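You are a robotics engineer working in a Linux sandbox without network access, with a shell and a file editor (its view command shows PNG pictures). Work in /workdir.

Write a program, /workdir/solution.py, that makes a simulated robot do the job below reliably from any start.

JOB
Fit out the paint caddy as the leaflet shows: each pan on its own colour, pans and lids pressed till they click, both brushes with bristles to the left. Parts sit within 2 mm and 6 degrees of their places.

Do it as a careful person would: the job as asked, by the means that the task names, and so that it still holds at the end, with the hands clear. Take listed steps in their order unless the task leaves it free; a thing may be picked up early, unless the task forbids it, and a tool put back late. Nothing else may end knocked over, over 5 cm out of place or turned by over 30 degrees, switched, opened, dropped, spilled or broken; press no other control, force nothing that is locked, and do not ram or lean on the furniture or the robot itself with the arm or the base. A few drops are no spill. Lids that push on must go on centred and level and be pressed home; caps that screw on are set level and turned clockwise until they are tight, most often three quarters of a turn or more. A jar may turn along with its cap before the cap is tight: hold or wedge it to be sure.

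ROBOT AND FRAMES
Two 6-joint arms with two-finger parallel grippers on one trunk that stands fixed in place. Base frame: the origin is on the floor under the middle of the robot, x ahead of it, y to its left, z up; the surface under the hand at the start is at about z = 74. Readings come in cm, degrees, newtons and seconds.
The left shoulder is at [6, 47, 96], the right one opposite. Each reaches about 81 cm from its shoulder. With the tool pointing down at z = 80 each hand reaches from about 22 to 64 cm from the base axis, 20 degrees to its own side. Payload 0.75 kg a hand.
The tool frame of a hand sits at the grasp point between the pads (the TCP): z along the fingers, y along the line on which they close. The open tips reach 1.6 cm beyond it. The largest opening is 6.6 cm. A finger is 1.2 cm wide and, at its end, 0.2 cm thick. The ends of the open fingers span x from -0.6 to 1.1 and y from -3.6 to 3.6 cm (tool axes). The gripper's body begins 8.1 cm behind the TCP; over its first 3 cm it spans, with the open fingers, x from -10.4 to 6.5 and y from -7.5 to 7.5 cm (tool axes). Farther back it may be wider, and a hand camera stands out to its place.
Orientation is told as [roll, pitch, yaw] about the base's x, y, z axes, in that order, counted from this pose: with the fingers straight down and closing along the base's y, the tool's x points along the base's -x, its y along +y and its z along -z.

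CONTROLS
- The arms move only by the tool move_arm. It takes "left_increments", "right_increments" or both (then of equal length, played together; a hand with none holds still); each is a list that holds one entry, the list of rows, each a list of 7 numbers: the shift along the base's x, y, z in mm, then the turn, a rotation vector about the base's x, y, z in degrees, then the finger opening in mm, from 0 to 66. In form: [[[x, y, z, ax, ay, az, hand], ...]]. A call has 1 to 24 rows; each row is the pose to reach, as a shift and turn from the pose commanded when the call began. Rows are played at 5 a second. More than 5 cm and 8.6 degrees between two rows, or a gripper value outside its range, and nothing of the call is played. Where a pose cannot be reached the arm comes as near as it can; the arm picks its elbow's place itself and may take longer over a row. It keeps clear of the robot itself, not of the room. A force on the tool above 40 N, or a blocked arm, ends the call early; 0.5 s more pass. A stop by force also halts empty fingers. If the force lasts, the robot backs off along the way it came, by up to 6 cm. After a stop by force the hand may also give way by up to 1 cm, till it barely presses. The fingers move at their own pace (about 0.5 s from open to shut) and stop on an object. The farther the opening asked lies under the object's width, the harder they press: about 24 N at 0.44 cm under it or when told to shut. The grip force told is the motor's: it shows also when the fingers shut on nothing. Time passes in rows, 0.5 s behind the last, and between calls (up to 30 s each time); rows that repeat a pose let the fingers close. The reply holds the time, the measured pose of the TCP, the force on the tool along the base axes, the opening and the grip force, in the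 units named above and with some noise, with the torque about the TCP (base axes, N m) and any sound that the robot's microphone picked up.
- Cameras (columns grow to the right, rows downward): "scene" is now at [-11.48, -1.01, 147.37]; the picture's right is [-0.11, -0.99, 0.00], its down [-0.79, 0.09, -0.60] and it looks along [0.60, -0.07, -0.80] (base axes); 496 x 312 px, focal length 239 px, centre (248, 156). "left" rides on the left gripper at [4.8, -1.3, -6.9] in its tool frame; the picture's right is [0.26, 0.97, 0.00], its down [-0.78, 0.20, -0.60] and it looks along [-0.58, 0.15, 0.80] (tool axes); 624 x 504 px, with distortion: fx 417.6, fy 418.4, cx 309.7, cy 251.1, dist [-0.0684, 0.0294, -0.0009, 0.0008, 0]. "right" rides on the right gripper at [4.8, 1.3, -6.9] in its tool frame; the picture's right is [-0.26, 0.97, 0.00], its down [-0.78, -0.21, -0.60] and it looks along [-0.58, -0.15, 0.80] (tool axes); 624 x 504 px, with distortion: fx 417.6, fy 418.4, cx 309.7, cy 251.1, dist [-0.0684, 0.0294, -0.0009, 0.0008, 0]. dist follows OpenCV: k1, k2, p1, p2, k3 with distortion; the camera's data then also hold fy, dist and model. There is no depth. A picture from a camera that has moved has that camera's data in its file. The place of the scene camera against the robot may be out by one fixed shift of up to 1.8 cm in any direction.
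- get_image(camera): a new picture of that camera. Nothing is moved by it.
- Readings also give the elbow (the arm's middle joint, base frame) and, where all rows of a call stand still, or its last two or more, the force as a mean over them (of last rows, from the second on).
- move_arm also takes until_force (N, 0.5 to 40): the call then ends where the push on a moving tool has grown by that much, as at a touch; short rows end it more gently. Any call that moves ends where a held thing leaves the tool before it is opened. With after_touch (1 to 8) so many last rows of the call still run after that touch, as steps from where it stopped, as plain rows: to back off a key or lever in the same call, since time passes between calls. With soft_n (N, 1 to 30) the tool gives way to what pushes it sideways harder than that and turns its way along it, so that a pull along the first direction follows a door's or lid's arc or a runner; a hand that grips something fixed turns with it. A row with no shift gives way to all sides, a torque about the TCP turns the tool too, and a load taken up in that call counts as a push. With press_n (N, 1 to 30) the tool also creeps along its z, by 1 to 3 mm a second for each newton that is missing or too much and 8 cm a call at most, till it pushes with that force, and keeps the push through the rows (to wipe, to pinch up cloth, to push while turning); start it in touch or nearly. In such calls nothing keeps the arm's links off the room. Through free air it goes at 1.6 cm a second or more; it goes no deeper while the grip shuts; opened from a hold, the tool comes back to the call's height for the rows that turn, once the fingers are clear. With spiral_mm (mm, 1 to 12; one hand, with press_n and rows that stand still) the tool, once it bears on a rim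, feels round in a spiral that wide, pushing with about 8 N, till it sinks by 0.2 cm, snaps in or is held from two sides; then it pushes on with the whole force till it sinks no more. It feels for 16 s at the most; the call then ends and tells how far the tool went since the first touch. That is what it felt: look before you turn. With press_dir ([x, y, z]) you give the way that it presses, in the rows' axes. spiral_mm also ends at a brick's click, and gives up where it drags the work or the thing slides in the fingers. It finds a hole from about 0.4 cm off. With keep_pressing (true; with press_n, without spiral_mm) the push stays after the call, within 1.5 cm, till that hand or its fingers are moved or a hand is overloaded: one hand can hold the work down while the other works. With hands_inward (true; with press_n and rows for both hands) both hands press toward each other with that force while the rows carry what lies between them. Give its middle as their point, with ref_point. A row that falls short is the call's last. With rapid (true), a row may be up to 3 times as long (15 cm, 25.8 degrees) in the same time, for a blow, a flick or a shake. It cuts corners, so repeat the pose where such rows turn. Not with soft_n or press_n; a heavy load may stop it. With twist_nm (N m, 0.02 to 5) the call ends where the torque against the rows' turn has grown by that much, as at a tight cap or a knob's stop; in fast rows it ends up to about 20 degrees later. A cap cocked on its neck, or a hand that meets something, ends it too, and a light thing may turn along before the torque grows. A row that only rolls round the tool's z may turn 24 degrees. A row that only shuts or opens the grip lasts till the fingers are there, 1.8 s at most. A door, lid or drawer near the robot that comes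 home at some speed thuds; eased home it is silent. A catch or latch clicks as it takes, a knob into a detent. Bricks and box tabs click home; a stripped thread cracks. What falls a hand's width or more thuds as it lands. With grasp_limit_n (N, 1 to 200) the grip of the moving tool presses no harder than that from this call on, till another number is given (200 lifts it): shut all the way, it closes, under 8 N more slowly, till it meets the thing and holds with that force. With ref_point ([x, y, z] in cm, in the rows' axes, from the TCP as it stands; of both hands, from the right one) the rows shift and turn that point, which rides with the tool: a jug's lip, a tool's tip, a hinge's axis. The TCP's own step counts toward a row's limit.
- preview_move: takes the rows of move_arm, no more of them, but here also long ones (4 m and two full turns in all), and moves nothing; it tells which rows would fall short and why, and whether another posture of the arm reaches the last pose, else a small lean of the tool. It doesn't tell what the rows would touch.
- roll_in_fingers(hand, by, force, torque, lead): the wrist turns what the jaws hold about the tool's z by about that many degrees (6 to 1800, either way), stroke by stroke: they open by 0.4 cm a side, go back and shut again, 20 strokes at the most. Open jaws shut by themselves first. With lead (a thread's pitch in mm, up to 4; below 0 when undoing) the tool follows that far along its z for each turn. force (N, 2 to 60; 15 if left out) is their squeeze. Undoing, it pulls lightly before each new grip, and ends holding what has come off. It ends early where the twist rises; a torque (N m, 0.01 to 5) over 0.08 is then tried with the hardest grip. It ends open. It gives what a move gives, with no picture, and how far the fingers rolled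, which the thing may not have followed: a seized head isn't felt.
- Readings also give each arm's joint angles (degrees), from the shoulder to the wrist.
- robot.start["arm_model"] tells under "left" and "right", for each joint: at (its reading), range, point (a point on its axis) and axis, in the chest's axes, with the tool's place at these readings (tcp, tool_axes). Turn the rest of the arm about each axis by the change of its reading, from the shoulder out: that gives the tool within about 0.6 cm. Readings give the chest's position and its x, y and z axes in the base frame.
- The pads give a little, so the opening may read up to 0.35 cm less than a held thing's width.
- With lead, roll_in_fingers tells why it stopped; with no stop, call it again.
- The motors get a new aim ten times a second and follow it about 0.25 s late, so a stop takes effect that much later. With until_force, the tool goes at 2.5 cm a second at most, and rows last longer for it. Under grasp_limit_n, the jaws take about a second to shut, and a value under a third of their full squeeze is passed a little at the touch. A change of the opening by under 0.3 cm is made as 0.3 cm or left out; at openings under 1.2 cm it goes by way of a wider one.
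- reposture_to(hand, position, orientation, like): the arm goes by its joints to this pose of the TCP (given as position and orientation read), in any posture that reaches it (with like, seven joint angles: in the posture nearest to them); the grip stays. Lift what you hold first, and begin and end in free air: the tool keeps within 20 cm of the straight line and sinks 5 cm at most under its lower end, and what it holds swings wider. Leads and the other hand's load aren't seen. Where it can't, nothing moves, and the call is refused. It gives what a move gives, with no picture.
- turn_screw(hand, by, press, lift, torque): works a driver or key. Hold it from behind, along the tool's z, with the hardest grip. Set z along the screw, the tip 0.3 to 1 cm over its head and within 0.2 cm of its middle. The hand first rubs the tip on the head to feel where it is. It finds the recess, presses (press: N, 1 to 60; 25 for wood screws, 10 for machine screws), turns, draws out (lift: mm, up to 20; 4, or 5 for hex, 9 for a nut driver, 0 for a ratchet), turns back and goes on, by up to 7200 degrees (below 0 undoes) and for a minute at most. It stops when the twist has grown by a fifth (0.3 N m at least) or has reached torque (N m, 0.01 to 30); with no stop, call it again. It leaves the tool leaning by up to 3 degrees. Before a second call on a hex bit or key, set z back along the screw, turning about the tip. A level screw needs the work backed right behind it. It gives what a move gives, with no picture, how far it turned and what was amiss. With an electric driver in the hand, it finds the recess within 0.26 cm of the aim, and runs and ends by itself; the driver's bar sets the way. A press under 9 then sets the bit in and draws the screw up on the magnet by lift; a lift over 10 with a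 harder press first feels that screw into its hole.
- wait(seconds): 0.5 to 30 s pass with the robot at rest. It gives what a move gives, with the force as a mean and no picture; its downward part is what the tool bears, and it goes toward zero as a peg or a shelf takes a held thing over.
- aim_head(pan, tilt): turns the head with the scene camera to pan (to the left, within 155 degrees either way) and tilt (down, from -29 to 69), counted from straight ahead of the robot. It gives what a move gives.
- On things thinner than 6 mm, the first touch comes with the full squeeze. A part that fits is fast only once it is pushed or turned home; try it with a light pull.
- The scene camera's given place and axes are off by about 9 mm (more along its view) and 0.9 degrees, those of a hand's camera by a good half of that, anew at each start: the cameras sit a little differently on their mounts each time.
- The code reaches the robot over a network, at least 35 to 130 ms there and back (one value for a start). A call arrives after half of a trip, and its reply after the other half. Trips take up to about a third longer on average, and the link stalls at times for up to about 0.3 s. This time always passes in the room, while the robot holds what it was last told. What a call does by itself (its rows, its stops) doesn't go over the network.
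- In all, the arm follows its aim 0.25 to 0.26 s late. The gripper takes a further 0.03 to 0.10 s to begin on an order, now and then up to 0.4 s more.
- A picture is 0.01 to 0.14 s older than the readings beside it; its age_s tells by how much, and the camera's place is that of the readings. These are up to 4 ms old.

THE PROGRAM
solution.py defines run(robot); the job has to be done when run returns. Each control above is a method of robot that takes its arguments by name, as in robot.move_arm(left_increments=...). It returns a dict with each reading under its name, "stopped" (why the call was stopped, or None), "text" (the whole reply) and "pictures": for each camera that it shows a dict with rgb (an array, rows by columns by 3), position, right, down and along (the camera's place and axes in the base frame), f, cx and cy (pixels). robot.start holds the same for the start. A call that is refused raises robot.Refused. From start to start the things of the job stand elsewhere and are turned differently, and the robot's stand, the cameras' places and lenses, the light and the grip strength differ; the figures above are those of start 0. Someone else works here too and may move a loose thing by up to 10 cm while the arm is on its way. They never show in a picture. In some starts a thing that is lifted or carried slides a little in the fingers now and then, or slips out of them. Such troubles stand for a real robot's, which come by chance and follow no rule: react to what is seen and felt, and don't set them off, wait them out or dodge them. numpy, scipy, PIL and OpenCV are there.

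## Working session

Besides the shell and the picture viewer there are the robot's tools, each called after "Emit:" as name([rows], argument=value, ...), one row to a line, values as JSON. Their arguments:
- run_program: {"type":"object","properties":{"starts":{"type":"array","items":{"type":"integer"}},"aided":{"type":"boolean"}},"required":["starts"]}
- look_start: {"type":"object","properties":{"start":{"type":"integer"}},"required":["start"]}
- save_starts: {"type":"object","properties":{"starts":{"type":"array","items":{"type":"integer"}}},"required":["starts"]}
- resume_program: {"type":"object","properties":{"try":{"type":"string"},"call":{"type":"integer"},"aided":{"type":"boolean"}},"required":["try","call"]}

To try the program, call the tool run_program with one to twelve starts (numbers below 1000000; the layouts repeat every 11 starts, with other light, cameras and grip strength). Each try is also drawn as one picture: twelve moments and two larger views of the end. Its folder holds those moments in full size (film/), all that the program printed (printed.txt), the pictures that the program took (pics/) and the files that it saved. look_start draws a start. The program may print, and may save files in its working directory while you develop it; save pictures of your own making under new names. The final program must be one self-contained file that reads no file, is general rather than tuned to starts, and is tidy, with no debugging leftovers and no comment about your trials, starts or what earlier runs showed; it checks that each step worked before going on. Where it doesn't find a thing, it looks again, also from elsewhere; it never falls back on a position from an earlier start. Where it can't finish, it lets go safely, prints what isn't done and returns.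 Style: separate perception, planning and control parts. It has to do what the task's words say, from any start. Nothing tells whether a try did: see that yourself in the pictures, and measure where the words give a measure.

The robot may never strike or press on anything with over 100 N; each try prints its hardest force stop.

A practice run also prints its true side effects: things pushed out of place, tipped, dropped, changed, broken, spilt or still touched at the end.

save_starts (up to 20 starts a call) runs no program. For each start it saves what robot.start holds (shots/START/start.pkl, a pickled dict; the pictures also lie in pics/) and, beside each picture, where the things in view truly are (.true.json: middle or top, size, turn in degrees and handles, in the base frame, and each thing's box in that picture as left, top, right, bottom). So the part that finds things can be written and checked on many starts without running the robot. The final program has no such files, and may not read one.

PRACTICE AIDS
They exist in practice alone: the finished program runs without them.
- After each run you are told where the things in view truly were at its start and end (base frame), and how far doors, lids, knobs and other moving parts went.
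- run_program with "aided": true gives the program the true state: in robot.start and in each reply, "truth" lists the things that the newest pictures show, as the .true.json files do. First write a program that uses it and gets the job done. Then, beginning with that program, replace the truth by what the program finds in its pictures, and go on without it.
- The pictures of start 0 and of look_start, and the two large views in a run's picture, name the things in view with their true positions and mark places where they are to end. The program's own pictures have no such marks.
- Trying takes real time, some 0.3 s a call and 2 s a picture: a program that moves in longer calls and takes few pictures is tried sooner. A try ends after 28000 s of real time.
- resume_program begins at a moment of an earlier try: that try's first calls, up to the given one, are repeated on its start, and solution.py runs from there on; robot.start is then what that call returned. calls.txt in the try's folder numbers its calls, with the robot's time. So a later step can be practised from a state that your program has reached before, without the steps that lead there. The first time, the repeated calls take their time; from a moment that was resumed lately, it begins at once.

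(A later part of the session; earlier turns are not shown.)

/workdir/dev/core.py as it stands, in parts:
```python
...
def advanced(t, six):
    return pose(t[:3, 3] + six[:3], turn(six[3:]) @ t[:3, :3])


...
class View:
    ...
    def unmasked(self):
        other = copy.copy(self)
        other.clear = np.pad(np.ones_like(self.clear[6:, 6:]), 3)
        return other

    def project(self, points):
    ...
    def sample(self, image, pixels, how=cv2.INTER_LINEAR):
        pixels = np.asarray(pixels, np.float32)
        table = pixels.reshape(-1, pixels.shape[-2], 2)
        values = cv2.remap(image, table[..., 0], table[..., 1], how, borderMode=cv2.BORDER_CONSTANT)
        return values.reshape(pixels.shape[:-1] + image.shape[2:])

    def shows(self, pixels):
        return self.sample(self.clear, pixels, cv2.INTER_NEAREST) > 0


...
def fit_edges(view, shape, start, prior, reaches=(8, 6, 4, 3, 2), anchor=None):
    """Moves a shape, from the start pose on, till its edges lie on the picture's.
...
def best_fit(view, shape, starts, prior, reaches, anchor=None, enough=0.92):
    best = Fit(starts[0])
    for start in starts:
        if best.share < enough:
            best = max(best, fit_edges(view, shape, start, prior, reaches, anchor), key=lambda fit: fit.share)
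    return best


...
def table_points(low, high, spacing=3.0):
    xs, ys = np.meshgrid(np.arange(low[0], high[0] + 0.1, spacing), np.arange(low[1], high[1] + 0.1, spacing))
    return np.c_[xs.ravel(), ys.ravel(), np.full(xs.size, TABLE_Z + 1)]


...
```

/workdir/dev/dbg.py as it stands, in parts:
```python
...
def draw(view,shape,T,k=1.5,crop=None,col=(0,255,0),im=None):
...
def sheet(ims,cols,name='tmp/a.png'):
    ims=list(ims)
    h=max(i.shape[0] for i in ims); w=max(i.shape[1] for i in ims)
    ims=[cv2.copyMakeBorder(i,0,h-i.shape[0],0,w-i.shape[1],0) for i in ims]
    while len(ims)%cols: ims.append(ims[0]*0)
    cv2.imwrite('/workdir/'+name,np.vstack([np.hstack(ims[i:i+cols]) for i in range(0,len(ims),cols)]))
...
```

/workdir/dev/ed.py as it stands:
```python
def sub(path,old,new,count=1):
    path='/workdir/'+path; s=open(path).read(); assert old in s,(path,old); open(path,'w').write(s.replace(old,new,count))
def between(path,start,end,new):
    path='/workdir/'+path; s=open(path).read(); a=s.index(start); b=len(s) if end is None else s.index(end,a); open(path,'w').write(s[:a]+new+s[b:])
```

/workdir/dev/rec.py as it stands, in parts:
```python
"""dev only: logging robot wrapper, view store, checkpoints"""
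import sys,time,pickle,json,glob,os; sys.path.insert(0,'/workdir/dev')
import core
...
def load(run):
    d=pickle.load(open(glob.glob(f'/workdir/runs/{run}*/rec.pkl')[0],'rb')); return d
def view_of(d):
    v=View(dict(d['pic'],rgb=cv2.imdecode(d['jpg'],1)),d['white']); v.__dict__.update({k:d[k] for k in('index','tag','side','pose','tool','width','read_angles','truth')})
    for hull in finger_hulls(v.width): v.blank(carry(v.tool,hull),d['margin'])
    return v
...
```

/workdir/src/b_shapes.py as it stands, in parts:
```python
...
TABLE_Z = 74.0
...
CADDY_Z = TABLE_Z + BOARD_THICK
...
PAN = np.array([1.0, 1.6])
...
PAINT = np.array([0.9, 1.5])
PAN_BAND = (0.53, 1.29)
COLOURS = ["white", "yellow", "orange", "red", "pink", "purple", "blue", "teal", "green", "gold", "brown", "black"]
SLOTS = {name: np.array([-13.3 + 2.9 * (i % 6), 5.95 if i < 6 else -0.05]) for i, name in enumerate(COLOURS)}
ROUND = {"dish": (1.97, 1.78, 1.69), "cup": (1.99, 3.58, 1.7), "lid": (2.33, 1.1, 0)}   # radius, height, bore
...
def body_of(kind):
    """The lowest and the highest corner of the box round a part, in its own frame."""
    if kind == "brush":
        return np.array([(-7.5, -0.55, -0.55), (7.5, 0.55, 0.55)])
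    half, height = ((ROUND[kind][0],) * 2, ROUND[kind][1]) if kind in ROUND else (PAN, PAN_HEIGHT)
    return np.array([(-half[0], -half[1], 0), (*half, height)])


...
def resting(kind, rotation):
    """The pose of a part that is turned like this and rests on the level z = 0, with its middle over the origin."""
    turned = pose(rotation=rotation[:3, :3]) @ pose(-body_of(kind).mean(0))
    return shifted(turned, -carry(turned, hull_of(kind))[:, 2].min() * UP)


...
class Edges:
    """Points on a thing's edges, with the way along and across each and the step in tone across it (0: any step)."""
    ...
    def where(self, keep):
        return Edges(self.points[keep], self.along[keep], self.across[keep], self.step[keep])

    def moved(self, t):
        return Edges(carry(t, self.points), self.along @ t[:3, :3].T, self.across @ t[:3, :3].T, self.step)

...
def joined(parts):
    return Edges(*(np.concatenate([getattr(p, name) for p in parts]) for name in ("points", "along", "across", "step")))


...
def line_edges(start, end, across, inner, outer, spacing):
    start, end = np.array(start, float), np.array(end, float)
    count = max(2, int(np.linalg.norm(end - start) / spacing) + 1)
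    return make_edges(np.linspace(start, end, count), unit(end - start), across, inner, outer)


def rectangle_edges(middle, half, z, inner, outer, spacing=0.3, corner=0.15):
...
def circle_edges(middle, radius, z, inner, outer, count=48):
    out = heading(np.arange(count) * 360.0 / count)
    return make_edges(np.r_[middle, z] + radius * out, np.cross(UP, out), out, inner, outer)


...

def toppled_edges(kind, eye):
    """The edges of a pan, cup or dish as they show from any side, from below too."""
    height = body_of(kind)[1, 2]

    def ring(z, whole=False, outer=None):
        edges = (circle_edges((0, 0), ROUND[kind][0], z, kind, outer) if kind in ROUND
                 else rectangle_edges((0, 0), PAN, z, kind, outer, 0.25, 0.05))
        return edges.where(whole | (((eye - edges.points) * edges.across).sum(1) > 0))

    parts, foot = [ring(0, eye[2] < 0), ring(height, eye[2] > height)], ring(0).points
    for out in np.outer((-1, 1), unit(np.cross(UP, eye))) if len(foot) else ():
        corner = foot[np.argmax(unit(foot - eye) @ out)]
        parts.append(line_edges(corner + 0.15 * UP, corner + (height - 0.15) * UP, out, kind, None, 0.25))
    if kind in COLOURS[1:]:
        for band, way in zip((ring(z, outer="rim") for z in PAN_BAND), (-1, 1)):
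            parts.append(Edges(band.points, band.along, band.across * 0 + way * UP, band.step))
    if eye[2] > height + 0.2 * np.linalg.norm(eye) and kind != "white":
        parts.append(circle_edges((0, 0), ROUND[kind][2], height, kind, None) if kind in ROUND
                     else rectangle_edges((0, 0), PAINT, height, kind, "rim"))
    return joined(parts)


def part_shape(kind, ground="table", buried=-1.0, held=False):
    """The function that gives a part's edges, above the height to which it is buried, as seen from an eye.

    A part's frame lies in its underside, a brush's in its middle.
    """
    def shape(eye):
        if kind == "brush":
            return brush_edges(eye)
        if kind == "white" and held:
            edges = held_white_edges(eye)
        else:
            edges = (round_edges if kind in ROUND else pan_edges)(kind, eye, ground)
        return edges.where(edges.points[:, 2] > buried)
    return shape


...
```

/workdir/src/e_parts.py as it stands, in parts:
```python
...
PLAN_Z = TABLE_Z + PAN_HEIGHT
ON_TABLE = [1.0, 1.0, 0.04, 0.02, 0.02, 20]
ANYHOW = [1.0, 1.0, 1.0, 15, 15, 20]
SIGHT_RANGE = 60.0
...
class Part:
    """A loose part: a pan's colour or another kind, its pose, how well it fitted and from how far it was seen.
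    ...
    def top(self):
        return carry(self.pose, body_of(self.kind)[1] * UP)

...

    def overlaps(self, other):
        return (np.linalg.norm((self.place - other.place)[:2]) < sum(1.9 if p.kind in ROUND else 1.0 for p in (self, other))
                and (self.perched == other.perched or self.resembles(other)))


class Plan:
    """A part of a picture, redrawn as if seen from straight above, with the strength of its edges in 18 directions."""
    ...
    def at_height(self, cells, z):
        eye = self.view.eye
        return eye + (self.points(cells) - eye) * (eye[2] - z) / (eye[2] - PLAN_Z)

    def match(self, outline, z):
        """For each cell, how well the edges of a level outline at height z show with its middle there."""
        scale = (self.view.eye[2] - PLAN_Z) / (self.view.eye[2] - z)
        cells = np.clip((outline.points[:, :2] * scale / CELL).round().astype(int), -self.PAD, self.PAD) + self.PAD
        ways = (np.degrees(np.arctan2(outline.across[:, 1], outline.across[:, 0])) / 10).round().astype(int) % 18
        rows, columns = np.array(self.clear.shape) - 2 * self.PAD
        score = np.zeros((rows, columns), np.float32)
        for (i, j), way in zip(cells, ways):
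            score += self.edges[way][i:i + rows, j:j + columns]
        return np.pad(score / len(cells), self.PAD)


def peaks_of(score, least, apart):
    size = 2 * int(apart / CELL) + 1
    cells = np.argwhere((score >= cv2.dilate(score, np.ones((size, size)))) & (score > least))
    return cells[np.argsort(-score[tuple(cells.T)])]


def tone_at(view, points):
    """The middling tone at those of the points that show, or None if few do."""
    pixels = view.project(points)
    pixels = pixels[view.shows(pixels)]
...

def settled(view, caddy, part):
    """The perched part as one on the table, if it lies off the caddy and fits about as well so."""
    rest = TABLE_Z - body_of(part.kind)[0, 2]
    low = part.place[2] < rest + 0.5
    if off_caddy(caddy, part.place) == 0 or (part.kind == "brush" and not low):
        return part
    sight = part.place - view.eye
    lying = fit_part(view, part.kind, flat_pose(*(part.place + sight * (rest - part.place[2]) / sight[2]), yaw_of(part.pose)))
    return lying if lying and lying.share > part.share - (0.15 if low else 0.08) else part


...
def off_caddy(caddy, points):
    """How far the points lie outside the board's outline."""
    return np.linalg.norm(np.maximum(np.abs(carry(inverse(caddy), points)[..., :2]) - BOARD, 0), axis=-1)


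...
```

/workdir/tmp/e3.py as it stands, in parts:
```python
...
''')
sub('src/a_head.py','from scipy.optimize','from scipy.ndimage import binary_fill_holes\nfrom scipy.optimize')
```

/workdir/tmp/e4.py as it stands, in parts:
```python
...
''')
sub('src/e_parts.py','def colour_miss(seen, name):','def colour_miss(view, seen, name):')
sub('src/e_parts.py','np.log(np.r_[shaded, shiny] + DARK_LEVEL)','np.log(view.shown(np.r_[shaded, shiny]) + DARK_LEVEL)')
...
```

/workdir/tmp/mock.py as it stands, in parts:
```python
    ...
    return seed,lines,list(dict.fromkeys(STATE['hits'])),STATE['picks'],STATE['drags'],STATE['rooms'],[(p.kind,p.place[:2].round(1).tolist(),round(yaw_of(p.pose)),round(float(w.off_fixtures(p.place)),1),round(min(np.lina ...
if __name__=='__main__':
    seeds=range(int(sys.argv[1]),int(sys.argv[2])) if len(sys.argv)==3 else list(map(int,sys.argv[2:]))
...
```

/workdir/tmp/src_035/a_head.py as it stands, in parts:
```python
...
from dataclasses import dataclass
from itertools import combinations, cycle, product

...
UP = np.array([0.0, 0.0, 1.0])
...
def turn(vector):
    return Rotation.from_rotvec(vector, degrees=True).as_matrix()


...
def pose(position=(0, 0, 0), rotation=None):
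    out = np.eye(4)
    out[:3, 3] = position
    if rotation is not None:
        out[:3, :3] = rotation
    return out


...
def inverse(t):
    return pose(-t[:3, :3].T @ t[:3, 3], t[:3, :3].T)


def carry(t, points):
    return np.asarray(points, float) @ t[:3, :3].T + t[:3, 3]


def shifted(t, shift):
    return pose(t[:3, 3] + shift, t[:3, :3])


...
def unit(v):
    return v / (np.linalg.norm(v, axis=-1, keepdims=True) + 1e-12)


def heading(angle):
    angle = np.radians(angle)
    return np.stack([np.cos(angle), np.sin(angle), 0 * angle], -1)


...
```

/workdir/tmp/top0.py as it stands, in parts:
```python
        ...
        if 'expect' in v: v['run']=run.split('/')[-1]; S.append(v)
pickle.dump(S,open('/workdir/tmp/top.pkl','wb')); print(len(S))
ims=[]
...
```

View /workdir/tmp/a.png

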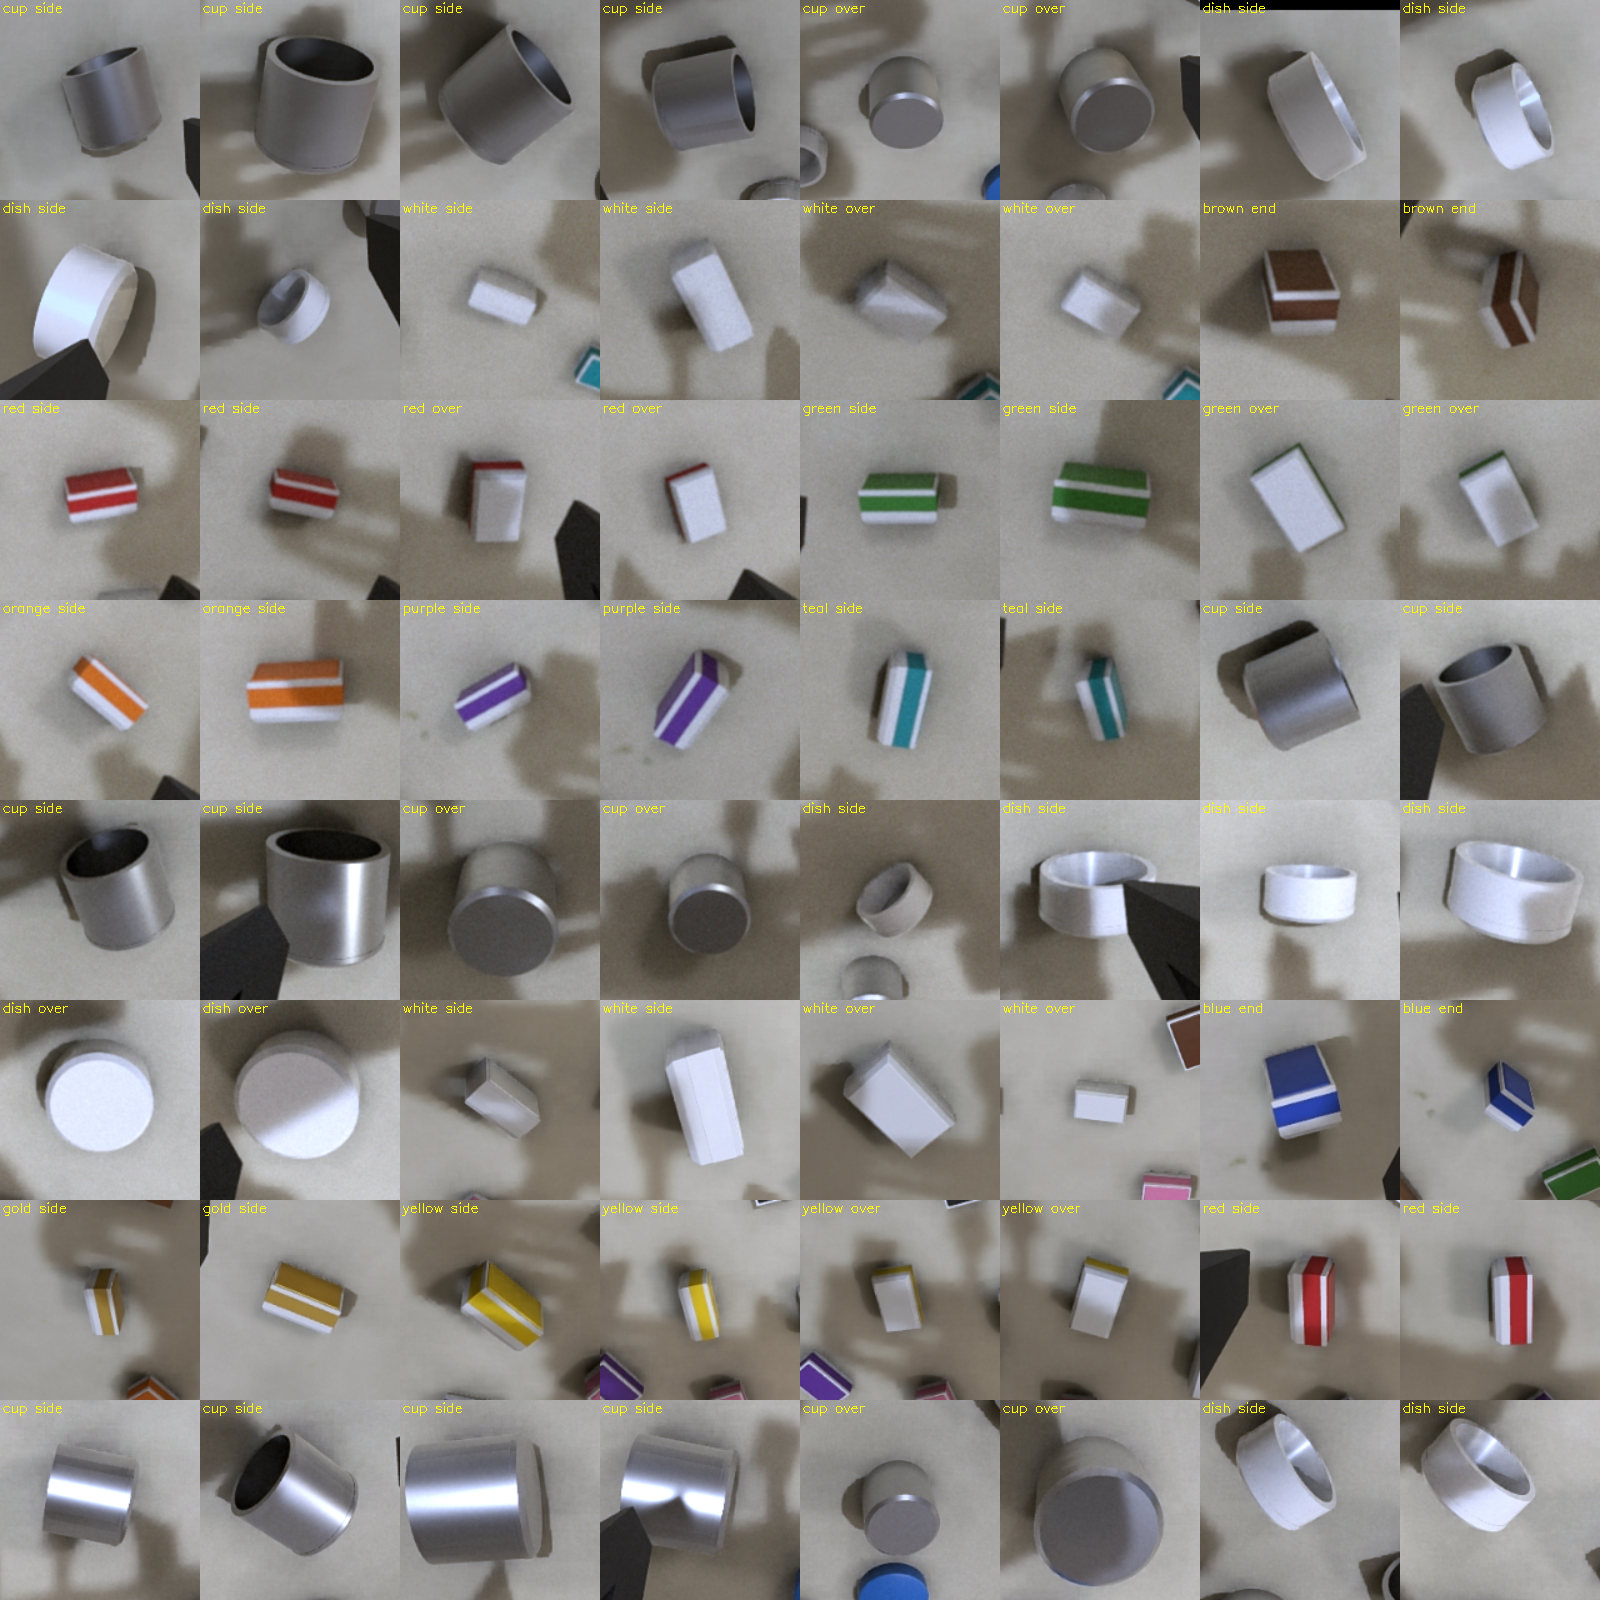

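```bash
cd /workdir && python3 - <<'E'
import sys; sys.path.insert(0,'dev')
from ed import *
between('src/b_shapes.py','def toppled_edges(','def part_shape(kind,','''def toppled_edges(kind, eye):
    """The edges of a pan, cup or dish as they show from any side, from below too."""
    height = body_of(kind)[1, 2]
    slope = eye[2] / max(np.hypot(*eye[:2]), 0.1)

    def ring(z, inset=0.0, whole=False, outer=None):
        edges = (circle_edges((0, 0), ROUND[kind][0] - inset, z, kind, outer) if kind in ROUND
                 else rectangle_edges((0, 0), PAN - inset, z, kind, outer, 0.25, 0.05))
        return edges.where(whole | (((eye - edges.points) * edges.across).sum(1) > 0))

    side = ring(CHAMFER).points
    parts = [ring(0, CHAMFER, slope < -0.1) if slope < 1 else ring(CHAMFER), ring(height, 0, slope > 0.15)]
    for out in np.outer((-1, 1), unit(np.cross(UP, eye))) if len(side) else ():
        corner = side[np.argmax(unit(side - eye) @ out)]
        parts.append(line_edges(corner, corner + (height - 2 * CHAMFER) * UP, out, kind, None, 0.2))
    if kind in COLOURS[1:]:
        for band, way in zip((ring(z, outer="rim") for z in PAN_BAND), (-1, 1)):
            parts.append(Edges(band.points, band.along, band.across * 0 + way * UP, band.step))
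    if slope > 0.3 and kind != "white":
        parts.append(ring(height, ROUND[kind][0] - ROUND[kind][2], True) if kind in ROUND else ring(height, 0.12, True, "rim"))
    return joined(parts)


''')
sub('src/b_shapes.py','''PAN_BAND = (0.53, 1.29)
''','''PAN_BAND = (0.53, 1.29)
CHAMFER = 0.18                          # round the underside of pans, cups and dishes
''')
sub('src/e_parts.py','''        return np.pad(score / len(cells), self.PAD)
''','''        return np.pad(score / len(cells), self.PAD)

    def slide(self, shape, guess, middle):
        """Shifts a shape, whose middle lies at this point, to where its edges show best. Gives how well, and its pose."""
        eye = self.view.eye
        edges = shape(carry(inverse(guess), eye)).moved(guess)
        points, ahead, centre = (eye + (p - eye) * (eye[2] - PLAN_Z) / (eye[2] - p[..., 2:])
                                 for p in (edges.points, edges.points + 0.01 * edges.along, middle))
        score = self.match(Edges(points - centre, edges.along, np.cross(UP, ahead - points), edges.step), PLAN_Z)
        cell = np.unravel_index(score.argmax(), score.shape)
        return score[cell], shifted(guess, self.at_height(cell, middle[2]) - middle)
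''')
sub('src/e_parts.py','''def settled(view, caddy, part):''','''def find_toppled(view, kind, around, caddy, others):
    """The part of this kind, none of the others, that fits best near a point as one on its side or upside down; or None."""
    shape, middle = partial(toppled_edges, kind), body_of(kind).mean(0)
    turns = [((0, -90, 0), 360), ((0, 180, 0), 1)] if kind in ROUND else [((0, -90, 0), 360), ((90, 0, 0), 360), ((0, 180, 0), 180)]
    rests = [resting(kind, turn([0, 0, yaw]) @ turn(roll)) for roll, span in turns for yaw in range(0, span, 15)]
    spots, guesses = table_points(around[:2] - 10, around[:2] + 10, 5), []
    for spot in spots[view.unmasked().shows(view.project(spots))]:
        plan = Plan(view, spot[:2] - 2.6, spot[:2] + 2.6)
        for level in {TABLE_Z if off else CADDY_Z for off in off_caddy(caddy, spot + 3 * heading(np.arange(4) * 90.0))}:
            starts = [shifted(rest, (*spot[:2], level)) for rest in rests]
            guesses += [plan.slide(shape, start, carry(start, middle)) for start in starts]
    parts = [Part(kind, guess) for _, guess in sorted(guesses, key=lambda guess: -guess[0])]
    found = []
    for part in [part for part in parts[:400] if not any(part.hides(other, view.eye) for other in others)][:30]:
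        fit = fit_edges(view, shape, part.pose, ON_A_LEVEL, (8, 6, 4, 3, 2))
        found.append(Part(kind, fit.pose, fit.share, np.linalg.norm(view.eye - part.place), True)); found[-1].count = fit.count
    find_toppled.all = found
    return max(found, key=lambda part: part.share, default=None)


def settled(view, caddy, part):''')
sub('src/e_parts.py','''    def overlaps(self, other):''','''    def hides(self, other, eye):
        """Whether the two show at the same place from the eye."""
        return np.linalg.norm(np.cross(unit(self.middle - eye), other.middle - eye)) < 1.5

    def overlaps(self, other):''')
sub('src/e_parts.py','''ANYHOW = ''','''ON_A_LEVEL = [1.0, 1.0, 0.04, 1, 1, 20]
ANYHOW = ''')
sub('src/a_head.py','from itertools','from functools import partial\nfrom itertools')
E
./build.sh; cat > tmp/top1.py <<'E'
import sys; sys.path.insert(0,'/workdir/dev')
from rec import *
from dbg import draw,sheet
from multiprocessing import Pool
S=pickle.load(open('/workdir/tmp/top.pkl','rb'))
def one(i):
    s=S[i]; v=view_of(s); kind=s['kind']; e=Part(kind,s['expect']); others=[Part(k,p) for k,p in s['others']]
    t0=time.process_time(); p=find_toppled(v,kind,s['target'],s['caddy'],others); dt=time.process_time()-t0
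    return i,p,find_toppled.all,dt
if __name__=='__main__':
    ids=range(0,len(S),int(sys.argv[1]))
    with Pool(2) as P: R=P.map(one,ids,2)
    pickle.dump(R,open('/workdir/tmp/top_r.pkl','wb')); ims=[]
    for i,p,al,dt in R:
        s=S[i]; v=view_of(s); kind=s['kind']; e=Part(kind,s['expect'])
        if p is None: print(i,kind,s['label'],None); continue
        ang=lambda p: np.degrees(np.arccos(np.clip(p.pose[:3,2]@e.pose[:3,2],-1,1)))
        good=lambda p: np.linalg.norm(p.middle-e.middle)<2.2 and ang(p)<20
        g=max([q.share for q in al if good(q)],default=0); b=max([q.share for q in al if not good(q)],default=0)
        print(i,kind,s['label'],f'share {p.share:.2f} n{p.count} d{np.linalg.norm(p.middle-e.middle):.1f} ang {ang(p):.0f} good {g:.2f} bad {b:.2f} t{dt:.1f}','' if good(p) else 'XXX')
        im=draw(v,partial(toppled_edges,kind),p.pose,1.5); c=(v.project(e.middle)*1.5).astype(int); im=cv2.copyMakeBorder(im,300,300,300,300,0); c=np.clip(c,-150,(1086,906))+300
        t=im[c[1]-110:c[1]+110,c[0]-110:c[0]+110].copy(); cv2.putText(t,f"{i} {kind} {s['label']} {p.share:.2f}",(2,12),0,.45,(0,255,255)); ims.append(t)
    sheet(ims[:56],8)
E
time python3 tmp/top1.py 4
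```

```text
0 cup side share 0.75 n105 d0.4 ang 179 good 0.67 bad 0.75 t1.2 XXX
4 cup side share 0.80 n152 d0.3 ang 0 good 0.80 bad 0.72 t1.2 
8 cup over share 0.81 n104 d0.2 ang 0 good 0.81 bad 0.63 t1.2 
12 dish side share 0.87 n86 d0.8 ang 1 good 0.87 bad 0.62 t1.2 
16 dish side share 0.92 n60 d0.6 ang 1 good 0.92 bad 0.59 t1.1 
20 white side share 0.74 n69 d0.4 ang 180 good 0.61 bad 0.74 t2.7 XXX
24 white over share 0.58 n72 d0.4 ang 90 good 0.55 bad 0.58 t2.4 XXX
28 brown end share 0.75 n152 d0.4 ang 1 good 0.75 bad 0.62 t3.7 
32 red side share 0.80 n152 d0.4 ang 0 good 0.80 bad 0.49 t4.3 
36 red over share 0.44 n111 d0.1 ang 0 good 0.44 bad 0.37 t4.0 
40 green side share 0.88 n152 d0.1 ang 1 good 0.88 bad 0.53 t4.4 
44 green over share 0.67 n111 d0.1 ang 0 good 0.67 bad 0.35 t3.9 
48 orange side share 0.97 n93 d0.4 ang 0 good 0.97 bad 0.67 t4.9 
52 purple side share 0.83 n114 d0.4 ang 1 good 0.83 bad 0.53 t5.0 
56 teal side share 0.75 n93 d0.1 ang 0 good 0.75 bad 0.49 t4.2 
60 cup side share 0.90 n105 d0.4 ang 1 good 0.90 bad 0.80 t1.2 
64 cup side share 0.71 n105 d1.0 ang 177 good 0.47 bad 0.71 t1.2 XXX
68 cup over share 0.87 n103 d0.4 ang 1 good 0.87 bad 0.51 t1.1 
72 dish side share 0.85 n87 d0.5 ang 178 good 0.74 bad 0.85 t1.2 XXX
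76 dish side share 0.92 n87 d0.5 ang 1 good 0.92 bad 0.74 t1.1 
80 dish over share 0.46 n85 d0.1 ang 0 good 0.46 bad 0.38 t1.1 
84 white side share 0.82 n72 d0.1 ang 1 good 0.82 bad 0.81 t2.4 
88 white over share 0.61 n69 d1.0 ang 91 good 0.52 bad 0.61 t2.4 XXX
92 blue end share 0.82 n115 d0.4 ang 1 good 0.82 bad 0.61 t4.8 
96 gold side share 0.92 n114 d0.2 ang 1 good 0.92 bad 0.59 t4.5 
100 yellow side share 0.79 n152 d0.3 ang 1 good 0.79 bad 0.45 t3.6 
104 yellow over share 0.82 n111 d0.2 ang 0 good 0.82 bad 0.40 t4.1 
108 red side share 0.82 n114 d0.5 ang 1 good 0.82 bad 0.58 t3.9 
112 cup side share 0.85 n80 d0.6 ang 1 good 0.85 bad 0.78 t1.2 
116 cup side share 0.77 n104 d0.7 ang 1 good 0.77 bad 0.61 t1.1 
120 cup over share 0.79 n104 d0.5 ang 0 good 0.79 bad 0.66 t1.2 
124 dish side share 0.68 n134 d1.4 ang 0 good 0.68 bad 0.66 t1.0 
128 dish side share 0.80 n60 d1.0 ang 179 good 0.74 bad 0.80 t1.1 XXX
132 white side share 0.75 n72 d0.2 ang 0 good 0.75 bad 0.70 t2.6 
136 yellow end share 0.88 n115 d0.5 ang 1 good 0.88 bad 0.72 t4.5 
140 black side share 0.80 n152 d0.1 ang 0 good 0.80 bad 0.63 t4.0 
144 black over share 0.75 n111 d0.6 ang 0 good 0.75 bad 0.44 t4.5 
148 teal side share 0.84 n152 d0.5 ang 0 good 0.84 bad 0.59 t4.5 
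152 purple side share 0.92 n93 d0.3 ang 1 good 0.92 bad 0.55 t4.9 
156 purple over share 0.73 n111 d0.2 ang 0 good 0.73 bad 0.46 t4.5 
160 green side share 0.90 n114 d0.3 ang 2 good 0.90 bad 0.35 t3.8 
164 cup side share 0.74 n153 d0.6 ang 1 good 0.74 bad 0.69 t1.2 
168 cup side share 0.79 n152 d1.1 ang 1 good 0.79 bad 0.60 t1.3 
172 cup over share 0.62 n104 d11.2 ang 0 good 0.59 bad 0.62 t1.2 XXX
176 dish side share 0.78 n135 d0.8 ang 4 good 0.78 bad 0.65 t1.1 
180 dish side share 0.91 n87 d0.4 ang 1 good 0.91 bad 0.71 t1.2 
184 dish over share 0.71 n83 d0.1 ang 0 good 0.71 bad 0.50 t1.1 
188 white side share 0.72 n69 d0.3 ang 180 good 0.57 bad 0.72 t3.2 XXX
192 white over share 0.62 n61 d0.3 ang 90 good 0.49 bad 0.62 t2.9 XXX
196 brown side share 0.86 n152 d0.3 ang 1 good 0.86 bad 0.51 t4.2 
200 brown over share 0.80 n111 d0.2 ang 1 good 0.80 bad 0.78 t4.5 
204 yellow side share 0.78 n114 d0.4 ang 1 good 0.78 bad 0.53 t4.6 
real	1m19.676s
user	2m28.114s
sys	0m0.267s
```

View /workdir/tmp/a.png

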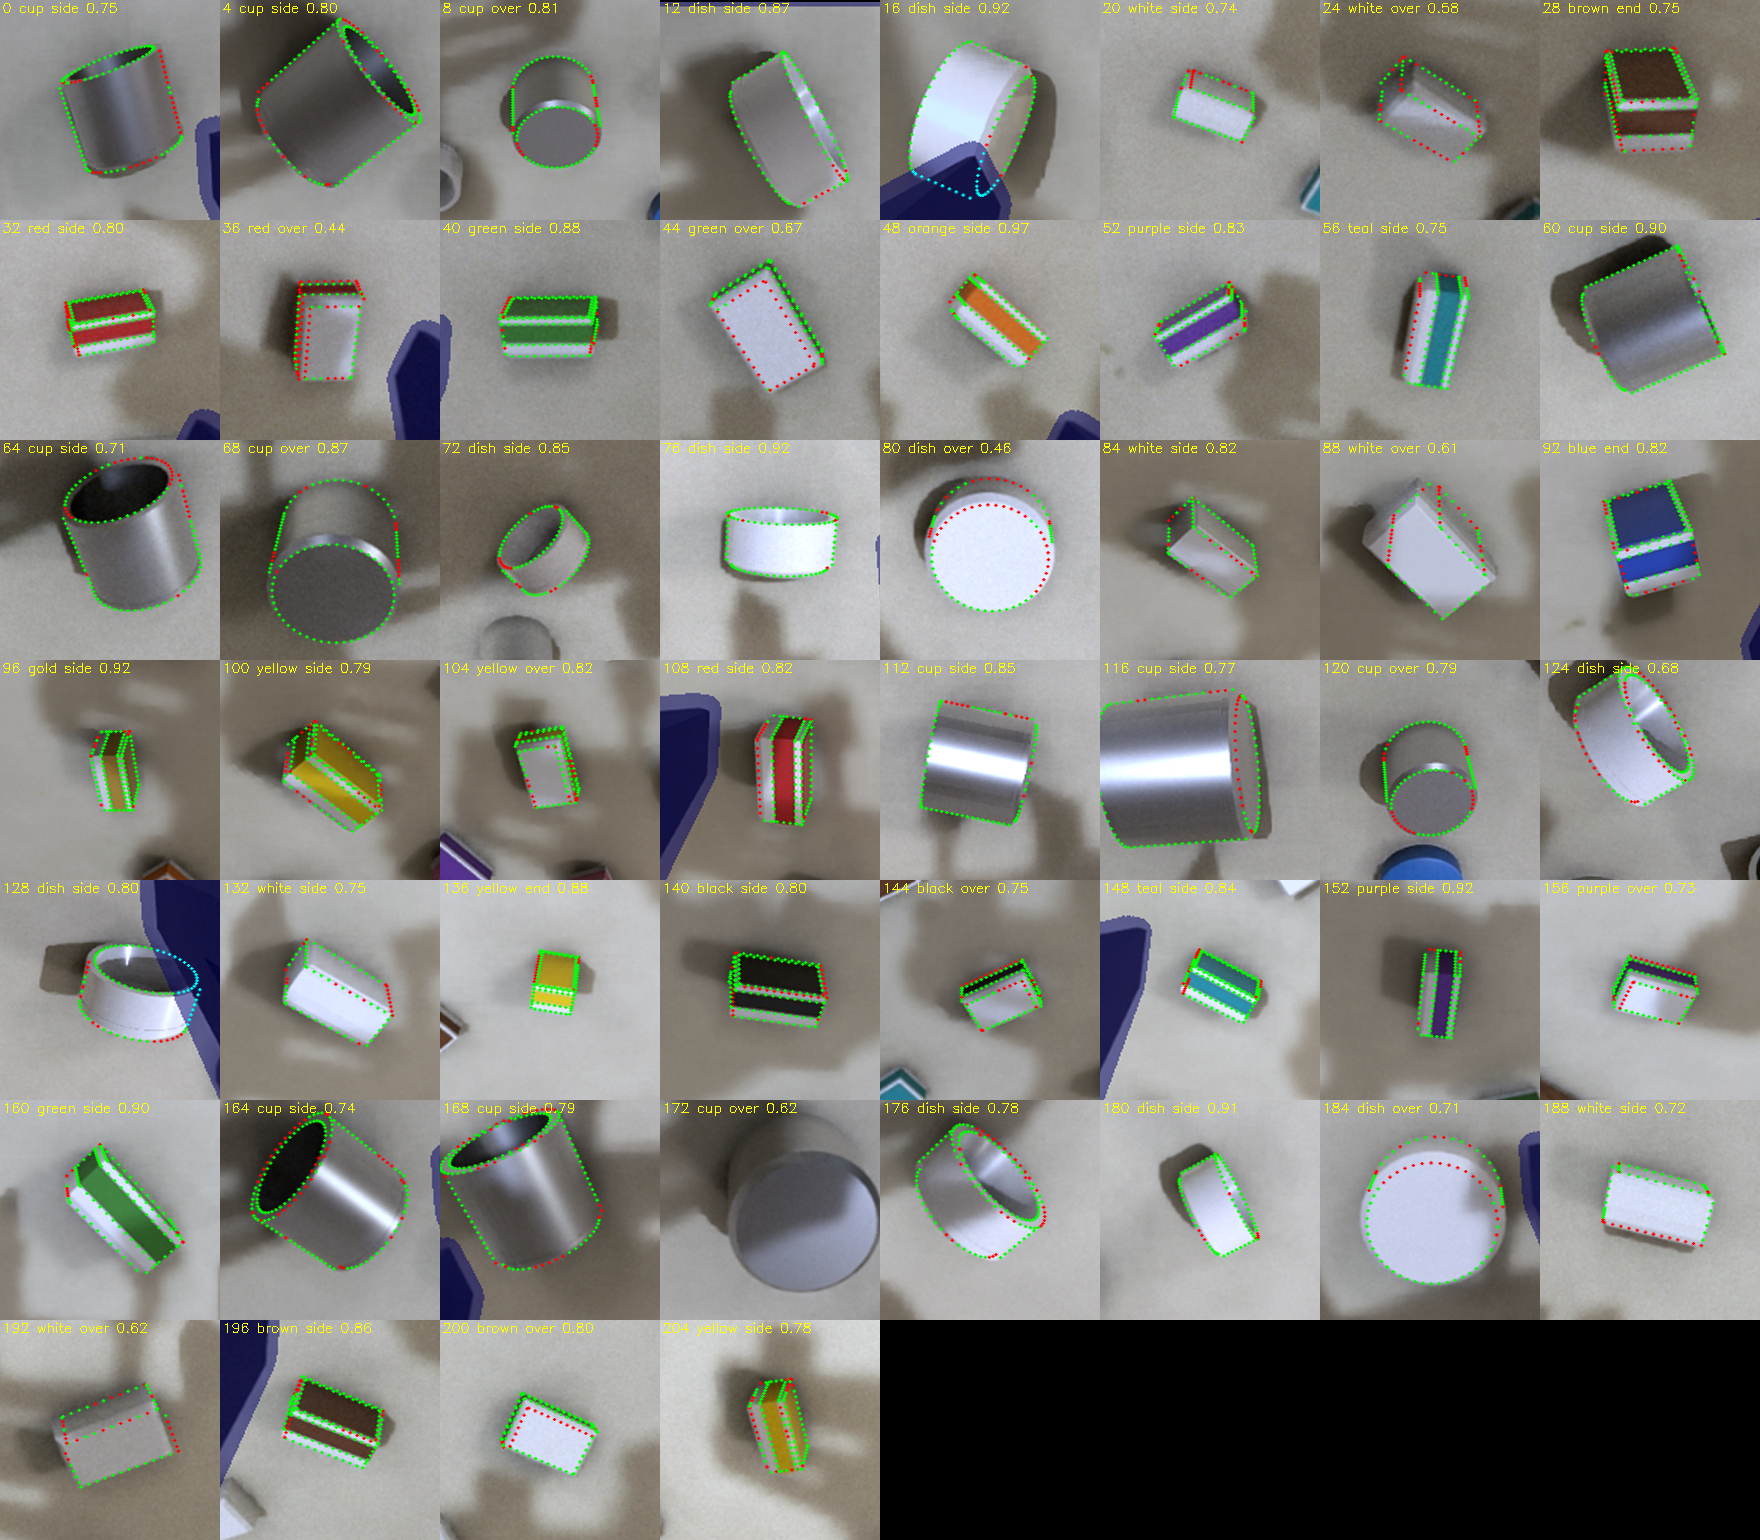

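```bash
cd /workdir && cat > tmp/top2.py <<'E'
import sys; sys.path.insert(0,'/workdir/dev')
from rec import *
from dbg import draw,sheet
from multiprocessing import Pool
S=pickle.load(open('/workdir/tmp/top.pkl','rb'))
def model(kind,eye,CH=0.18,signed=True,two=True):
    height = body_of(kind)[1, 2]
    slope = eye[2] / max(np.hypot(*eye[:2]), 0.1)
    def ring(z, inset=0.0, whole=False, inner=kind, outer=None):
        edges = (circle_edges((0, 0), ROUND[kind][0] - inset, z, inner, outer) if kind in ROUND
                 else rectangle_edges((0, 0), PAN - inset, z, inner, outer, 0.25, 0.05))
        return edges.where(whole | (((eye - edges.points) * edges.across).sum(1) > 0))
    side = ring(CH).points
    parts = [ring(0, CH, slope < -0.1) if abs(slope) < 1 else ring(CH,0,slope<0), ring(height, 0, slope > 0.15)]
    for out in np.outer((-1, 1), unit(np.cross(UP, eye))) if len(side) else ():
        corner = side[np.argmax(unit(side - eye) @ out)]
        parts.append(line_edges(corner, corner + (height - 2 * CH) * UP, out, kind, None, 0.2))
    if kind in COLOURS[1:]:
        for band, way in zip((ring(z, outer="rim") for z in PAN_BAND), (-1, 1)):
            parts.append(Edges(band.points, band.along, band.across * 0 + way * UP, band.step))
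    if slope > 0.3 and kind != "white":
        parts.append(ring(height, ROUND[kind][0] - ROUND[kind][2], True) if kind in ROUND else ring(height, 0.12, True, kind, "rim"))
    return joined(parts)
def fits(v,kind,P,**k):
    r=np.random.default_rng(0); m=body_of(kind).mean(0)
    starts=[advanced(P,np.r_[r.normal(0,.5,2),0,0,0,r.normal(0,5)]) for _ in range(10)]
    f=best_fit(v,lambda e:model(kind,e,**k),starts,ON_A_LEVEL,(14,10,6,4,3,2),enough=2)
    return best_fit(v,lambda e:model(kind,e,**k),[f.pose]+[advanced(f.pose,np.r_[r.normal(0,.1,2),0,0,0,r.normal(0,2)]) for _ in range(4)],ON_A_LEVEL,(6,4,3,2),enough=2)
def one(i):
    s=S[i]; v=view_of(s); kind=s['kind']; m=body_of(kind).mean(0); P=s['expect']
    if not v.shows(v.project(carry(P,m))[None])[0]: return None
    g=fits(v,kind,P); ax=np.cross(P[:3,2],UP) if s['label']!='over' else P[:3,1]
    F=pose(carry(g.pose,m),turn(180*unit(ax))@g.pose[:3,:3])@pose(-m); b=fits(v,kind,F)
    eye=carry(inverse(g.pose),v.eye); slope=eye[2]/np.hypot(*eye[:2]); h=body_of(kind)[1,2]
    px=v.project(carry(g.pose,np.concatenate([r*heading(np.arange(12)*30.)+(h if slope>0 else 0)*UP for r in (.4,.9,1.35)])))
    t=v.sample(v.smooth,px).mean(1)
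    return f"{kind} {s['label']} slope {slope:5.2f} d{np.linalg.norm(eye):.0f} good {g.share:.2f} n{g.count} flipped {b.share:.2f} n{b.count} ev {g.count*(g.share-.5):.0f} {b.count*(b.share-.5):.0f} tone {np.percentile(t,[10,50,90]).round()} #{i}"
if __name__=='__main__':
    with Pool(2) as P: R=P.map(one,[i for i,s in enumerate(S) if s['kind'] in ROUND],2)
    for r in sorted(filter(None,R),key=lambda r:(r.split()[:2],float(r.split()[3]))): print(r)
E
time python3 tmp/top2.py
```

```text
cup over slope -2.37 d17 good 0.88 n102 flipped 0.69 n149 ev 39 28 tone [101. 106. 115.] #71
cup over slope -2.23 d27 good 0.85 n103 flipped 0.79 n151 ev 36 44 tone [138. 148. 159.] #173
cup over slope -2.18 d28 good 0.85 n103 flipped 0.71 n152 ev 36 32 tone [113. 118. 123.] #123
cup over slope -2.17 d16 good 0.83 n102 flipped 0.61 n150 ev 34 17 tone [ 79.  84. 109.] #122
cup over slope -2.05 d16 good 0.75 n102 flipped 0.55 n150 ev 26 8 tone [ 77. 123. 159.] #172
cup over slope -2.04 d19 good 0.79 n102 flipped 0.63 n150 ev 30 20 tone [ 79.  92. 114.] #121
cup over slope -1.72 d26 good 0.85 n104 flipped 0.65 n151 ev 36 22 tone [ 93. 109. 114.] #175
cup over slope -1.65 d25 good 0.89 n104 flipped 0.74 n151 ev 41 36 tone [57. 59. 61.] #70
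cup over slope -1.53 d26 good 0.90 n104 flipped 0.74 n152 ev 42 36 tone [108. 110. 112.] #9
cup over slope -1.47 d17 good 0.85 n88 flipped 0.70 n120 ev 31 24 tone [ 37.  53. 103.] #11
cup over slope -1.46 d25 good 0.91 n104 flipped 0.76 n152 ev 43 39 tone [75. 77. 79.] #10
cup over slope -1.31 d19 good 0.83 n103 flipped 0.68 n152 ev 34 28 tone [71. 73. 78.] #68
cup over slope -1.28 d28 good 0.90 n104 flipped 0.71 n153 ev 42 32 tone [109. 110. 112.] #120
cup over slope -1.22 d19 good 0.86 n104 flipped 0.70 n152 ev 37 31 tone [ 90. 118. 130.] #174
cup over slope -1.15 d28 good 0.90 n105 flipped 0.75 n152 ev 42 38 tone [104. 106. 107.] #8
cup over slope -1.12 d27 good 0.92 n105 flipped 0.78 n153 ev 45 42 tone [101. 102. 105.] #69
cup side slope -0.16 d18 good 0.77 n104 flipped 0.61 n153 ev 28 18 tone [117. 122. 126.] #116
cup side slope -0.15 d18 good 0.86 n104 flipped 0.55 n153 ev 37 8 tone [ 95. 102. 104.] #166
cup side slope  0.01 d20 good 0.78 n63 flipped 0.75 n89 ev 18 22 tone [ 54. 173. 303.] #118
cup side slope  0.07 d27 good 0.82 n80 flipped 0.78 n80 ev 26 22 tone [ 58.  83. 129.] #113
cup side slope  0.08 d24 good 0.84 n80 flipped 0.81 n78 ev 27 24 tone [ 89. 185. 301.] #112
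cup side slope  0.10 d28 good 0.76 n80 flipped 0.72 n80 ev 21 18 tone [ 99. 216. 287.] #67
cup side slope  0.21 d18 good 0.70 n104 flipped 0.78 n78 ev 21 22 tone [ 88. 103. 133.] #5
cup side slope  0.21 d22 good 0.88 n104 flipped 0.81 n80 ev 40 25 tone [ 87. 114. 145.] #60
cup side slope  0.22 d21 good 0.93 n104 flipped 0.81 n80 ev 45 25 tone [ 78. 100. 158.] #3
cup side slope  0.27 d27 good 0.70 n105 flipped 0.73 n105 ev 22 24 tone [ 43.  94. 119.] #0
cup side slope  0.35 d17 good 0.50 n152 flipped 0.56 n104 ev 0 6 tone [ 59. 111. 244.] #65
cup side slope  0.38 d25 good 0.80 n153 flipped 0.80 n104 ev 47 31 tone [35. 59. 90.] #6
cup side slope  0.39 d21 good 0.82 n152 flipped 0.75 n104 ev 49 26 tone [ 37.  61. 100.] #4
cup side slope  0.39 d27 good 0.80 n153 flipped 0.75 n105 ev 46 26 tone [18. 24. 28.] #119
cup side slope  0.39 d21 good 0.88 n152 flipped 0.74 n105 ev 58 26 tone [ 21.  51. 139.] #171
cup side slope  0.40 d20 good 0.83 n152 flipped 0.73 n105 ev 50 24 tone [ 37.  62. 100.] #63
cup side slope  0.43 d22 good 0.81 n153 flipped 0.70 n105 ev 48 20 tone [ 30.  91. 145.] #168
cup side slope  0.44 d28 good 0.80 n153 flipped 0.75 n105 ev 46 26 tone [40. 76. 95.] #61
cup side slope  0.45 d25 good 0.75 n151 flipped 0.66 n104 ev 38 17 tone [35. 77. 94.] #62
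cup side slope  0.48 d21 good 0.66 n86 flipped 0.68 n63 ev 14 12 tone [17. 28. 36.] #117
cup side slope  0.49 d21 good 0.70 n98 flipped 0.64 n74 ev 20 10 tone [17. 23. 39.] #167
cup side slope  0.50 d19 good 0.43 n135 flipped 0.51 n87 ev -9 1 tone [ 9. 16. 59.] #66
cup side slope  0.52 d29 good 0.70 n153 flipped 0.75 n105 ev 30 26 tone [14. 23. 27.] #115
cup side slope  0.52 d29 good 0.69 n153 flipped 0.67 n105 ev 29 17 tone [10. 22. 62.] #165
cup side slope  0.54 d25 good 0.83 n153 flipped 0.64 n104 ev 51 15 tone [23. 33. 48.] #1
cup side slope  0.56 d28 good 0.78 n153 flipped 0.80 n104 ev 42 31 tone [11. 30. 57.] #169
cup side slope  0.58 d23 good 0.76 n153 flipped 0.70 n104 ev 40 21 tone [12. 16. 18.] #164
cup side slope  0.61 d23 good 0.81 n152 flipped 0.76 n105 ev 47 27 tone [15. 21. 24.] #114
cup side slope  0.61 d30 good 0.80 n153 flipped 0.77 n105 ev 47 29 tone [19. 29. 61.] #170
cup side slope  0.63 d20 good 0.82 n152 flipped 0.65 n104 ev 48 16 tone [22. 28. 46.] #2
cup side slope  0.67 d21 good 0.80 n133 flipped 0.63 n86 ev 40 11 tone [29. 56. 72.] #7
cup side slope  0.74 d23 good 0.52 n153 flipped 0.67 n104 ev 3 18 tone [15. 21. 46.] #64
dish over slope -2.63 d24 good 0.90 n84 flipped 0.59 n132 ev 34 12 tone [148. 160. 221.] #187
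dish over slope -2.44 d18 good 0.70 n84 flipped 0.38 n132 ev 17 -16 tone [229. 231. 232.] #185
dish over slope -2.30 d18 good 0.77 n84 flipped 0.44 n132 ev 23 -8 tone [207. 213. 215.] #184
dish over slope -2.25 d17 good 0.98 n84 flipped 0.70 n132 ev 40 26 tone [151. 158. 250.] #82
dish over slope -2.18 d19 good 0.82 n85 flipped 0.61 n133 ev 27 15 tone [242. 244. 245.] #80
dish over slope -2.11 d27 good 0.79 n86 flipped 0.62 n133 ev 25 17 tone [146. 169. 202.] #81
dish over slope -1.41 d27 good 0.91 n86 flipped 0.63 n134 ev 35 17 tone [246. 247. 248.] #186
dish over slope -1.20 d28 good 0.86 n86 flipped 0.69 n134 ev 31 26 tone [139. 140. 145.] #83
dish side slope -0.23 d18 good 0.88 n60 flipped 0.54 n92 ev 23 4 tone [128. 137. 144.] #16
dish side slope  0.02 d26 good 0.94 n62 flipped 0.87 n62 ev 27 23 tone [169. 191. 201.] #15
dish side slope  0.07 d23 good 0.81 n62 flipped 0.77 n62 ev 19 17 tone [158. 189. 211.] #178
dish side slope  0.14 d25 good 0.84 n62 flipped 0.77 n60 ev 21 16 tone [175. 203. 227.] #179
dish side slope  0.15 d22 good 0.64 n87 flipped 0.74 n62 ev 12 15 tone [164. 186. 205.] #77
dish side slope  0.17 d27 good 0.93 n87 flipped 0.74 n87 ev 38 20 tone [152. 185. 222.] #180
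dish side slope  0.20 d20 good 0.84 n87 flipped 0.80 n86 ev 29 26 tone [153. 175. 217.] #12
dish side slope  0.22 d24 good 0.94 n87 flipped 0.77 n86 ev 38 23 tone [164. 199. 239.] #76
dish side slope  0.31 d26 good 0.56 n135 flipped 0.78 n87 ev 8 25 tone [ 74. 124. 170.] #129
dish side slope  0.33 d22 good 0.67 n117 flipped 0.76 n75 ev 19 20 tone [128. 165. 251.] #183
dish side slope  0.34 d22 good 0.70 n134 flipped 0.75 n87 ev 27 21 tone [130. 167. 240.] #14
dish side slope  0.35 d25 good 0.77 n135 flipped 0.70 n87 ev 36 18 tone [153. 186. 265.] #79
dish side slope  0.37 d17 good 0.52 n134 flipped 0.73 n86 ev 3 20 tone [150. 184. 277.] #78
dish side slope  0.38 d29 good 0.76 n135 flipped 0.76 n87 ev 34 22 tone [ 66. 100. 153.] #131
dish side slope  0.39 d29 good 0.81 n135 flipped 0.78 n87 ev 42 25 tone [117. 160. 228.] #181
dish side slope  0.41 d20 good 0.67 n135 flipped 0.66 n86 ev 23 14 tone [109. 153. 217.] #124
dish side slope  0.42 d30 good 0.72 n135 flipped 0.74 n87 ev 30 20 tone [ 86. 150. 197.] #73
dish side slope  0.42 d27 good 0.49 n135 flipped 0.77 n87 ev -2 23 tone [ 71.  92. 172.] #130
dish side slope  0.44 d26 good 0.73 n135 flipped 0.68 n87 ev 31 15 tone [134. 160. 195.] #13
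dish side slope  0.44 d19 good 0.40 n135 flipped 0.66 n86 ev -13 14 tone [100. 152. 194.] #126
dish side slope  0.45 d20 good 0.79 n102 flipped 0.68 n62 ev 30 11 tone [139. 177. 224.] #74
dish side slope  0.47 d23 good 0.71 n135 flipped 0.77 n87 ev 29 23 tone [ 93. 119. 143.] #127
dish side slope  0.48 d20 good 0.79 n134 flipped 0.64 n86 ev 39 12 tone [106. 154. 211.] #176
dish side slope  0.49 d24 good 0.49 n109 flipped 0.80 n60 ev -1 18 tone [ 60.  80. 169.] #128
dish side slope  0.50 d23 good 0.79 n135 flipped 0.79 n87 ev 38 26 tone [ 74. 100. 174.] #177
dish side slope  0.51 d27 good 0.78 n135 flipped 0.79 n87 ev 38 26 tone [108. 155. 193.] #125
dish side slope  0.55 d27 good 0.74 n135 flipped 0.75 n87 ev 32 21 tone [ 69. 127. 179.] #19
dish side slope  0.61 d19 good 0.81 n134 flipped 0.78 n86 ev 42 24 tone [ 61.  84. 106.] #182
dish side slope  0.63 d29 good 0.74 n135 flipped 0.85 n87 ev 32 30 tone [ 60.  90. 106.] #72
dish side slope  0.65 d31 good 0.69 n135 flipped 0.68 n87 ev 26 15 tone [ 60.  76. 119.] #18
dish side slope  0.66 d26 good 0.73 n135 flipped 0.72 n87 ev 31 20 tone [ 67.  90. 162.] #17
real	0m20.030s
user	0m38.750s
sys	0m0.267s
```

```bash
cd /workdir && cat > tmp/top3.py <<'E'
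import sys; sys.path.insert(0,'/workdir/tmp')
from top2 import *
import top2
def one(i):
    s=S[i]; v=view_of(s); kind=s['kind']; P=s['expect']; g=fits(v,kind,P)
    im=draw(v,lambda e:model(kind,e),g.pose,3); c=(v.project(Part(kind,g.pose).middle)*3).astype(int); im=cv2.copyMakeBorder(im,600,600,600,600,0); c=c+600
    t=im[c[1]-220:c[1]+220,c[0]-220:c[0]+220].copy(); cv2.putText(t,f"{i} {kind} {g.share:.2f}",(2,12),0,.45,(0,255,255)); return t
sheet([one(i) for i in (65,66,64,115,165,129,78,130,126,128,124,0)],4)
E
python3 tmp/top3.py
```

```text
(no output)
```

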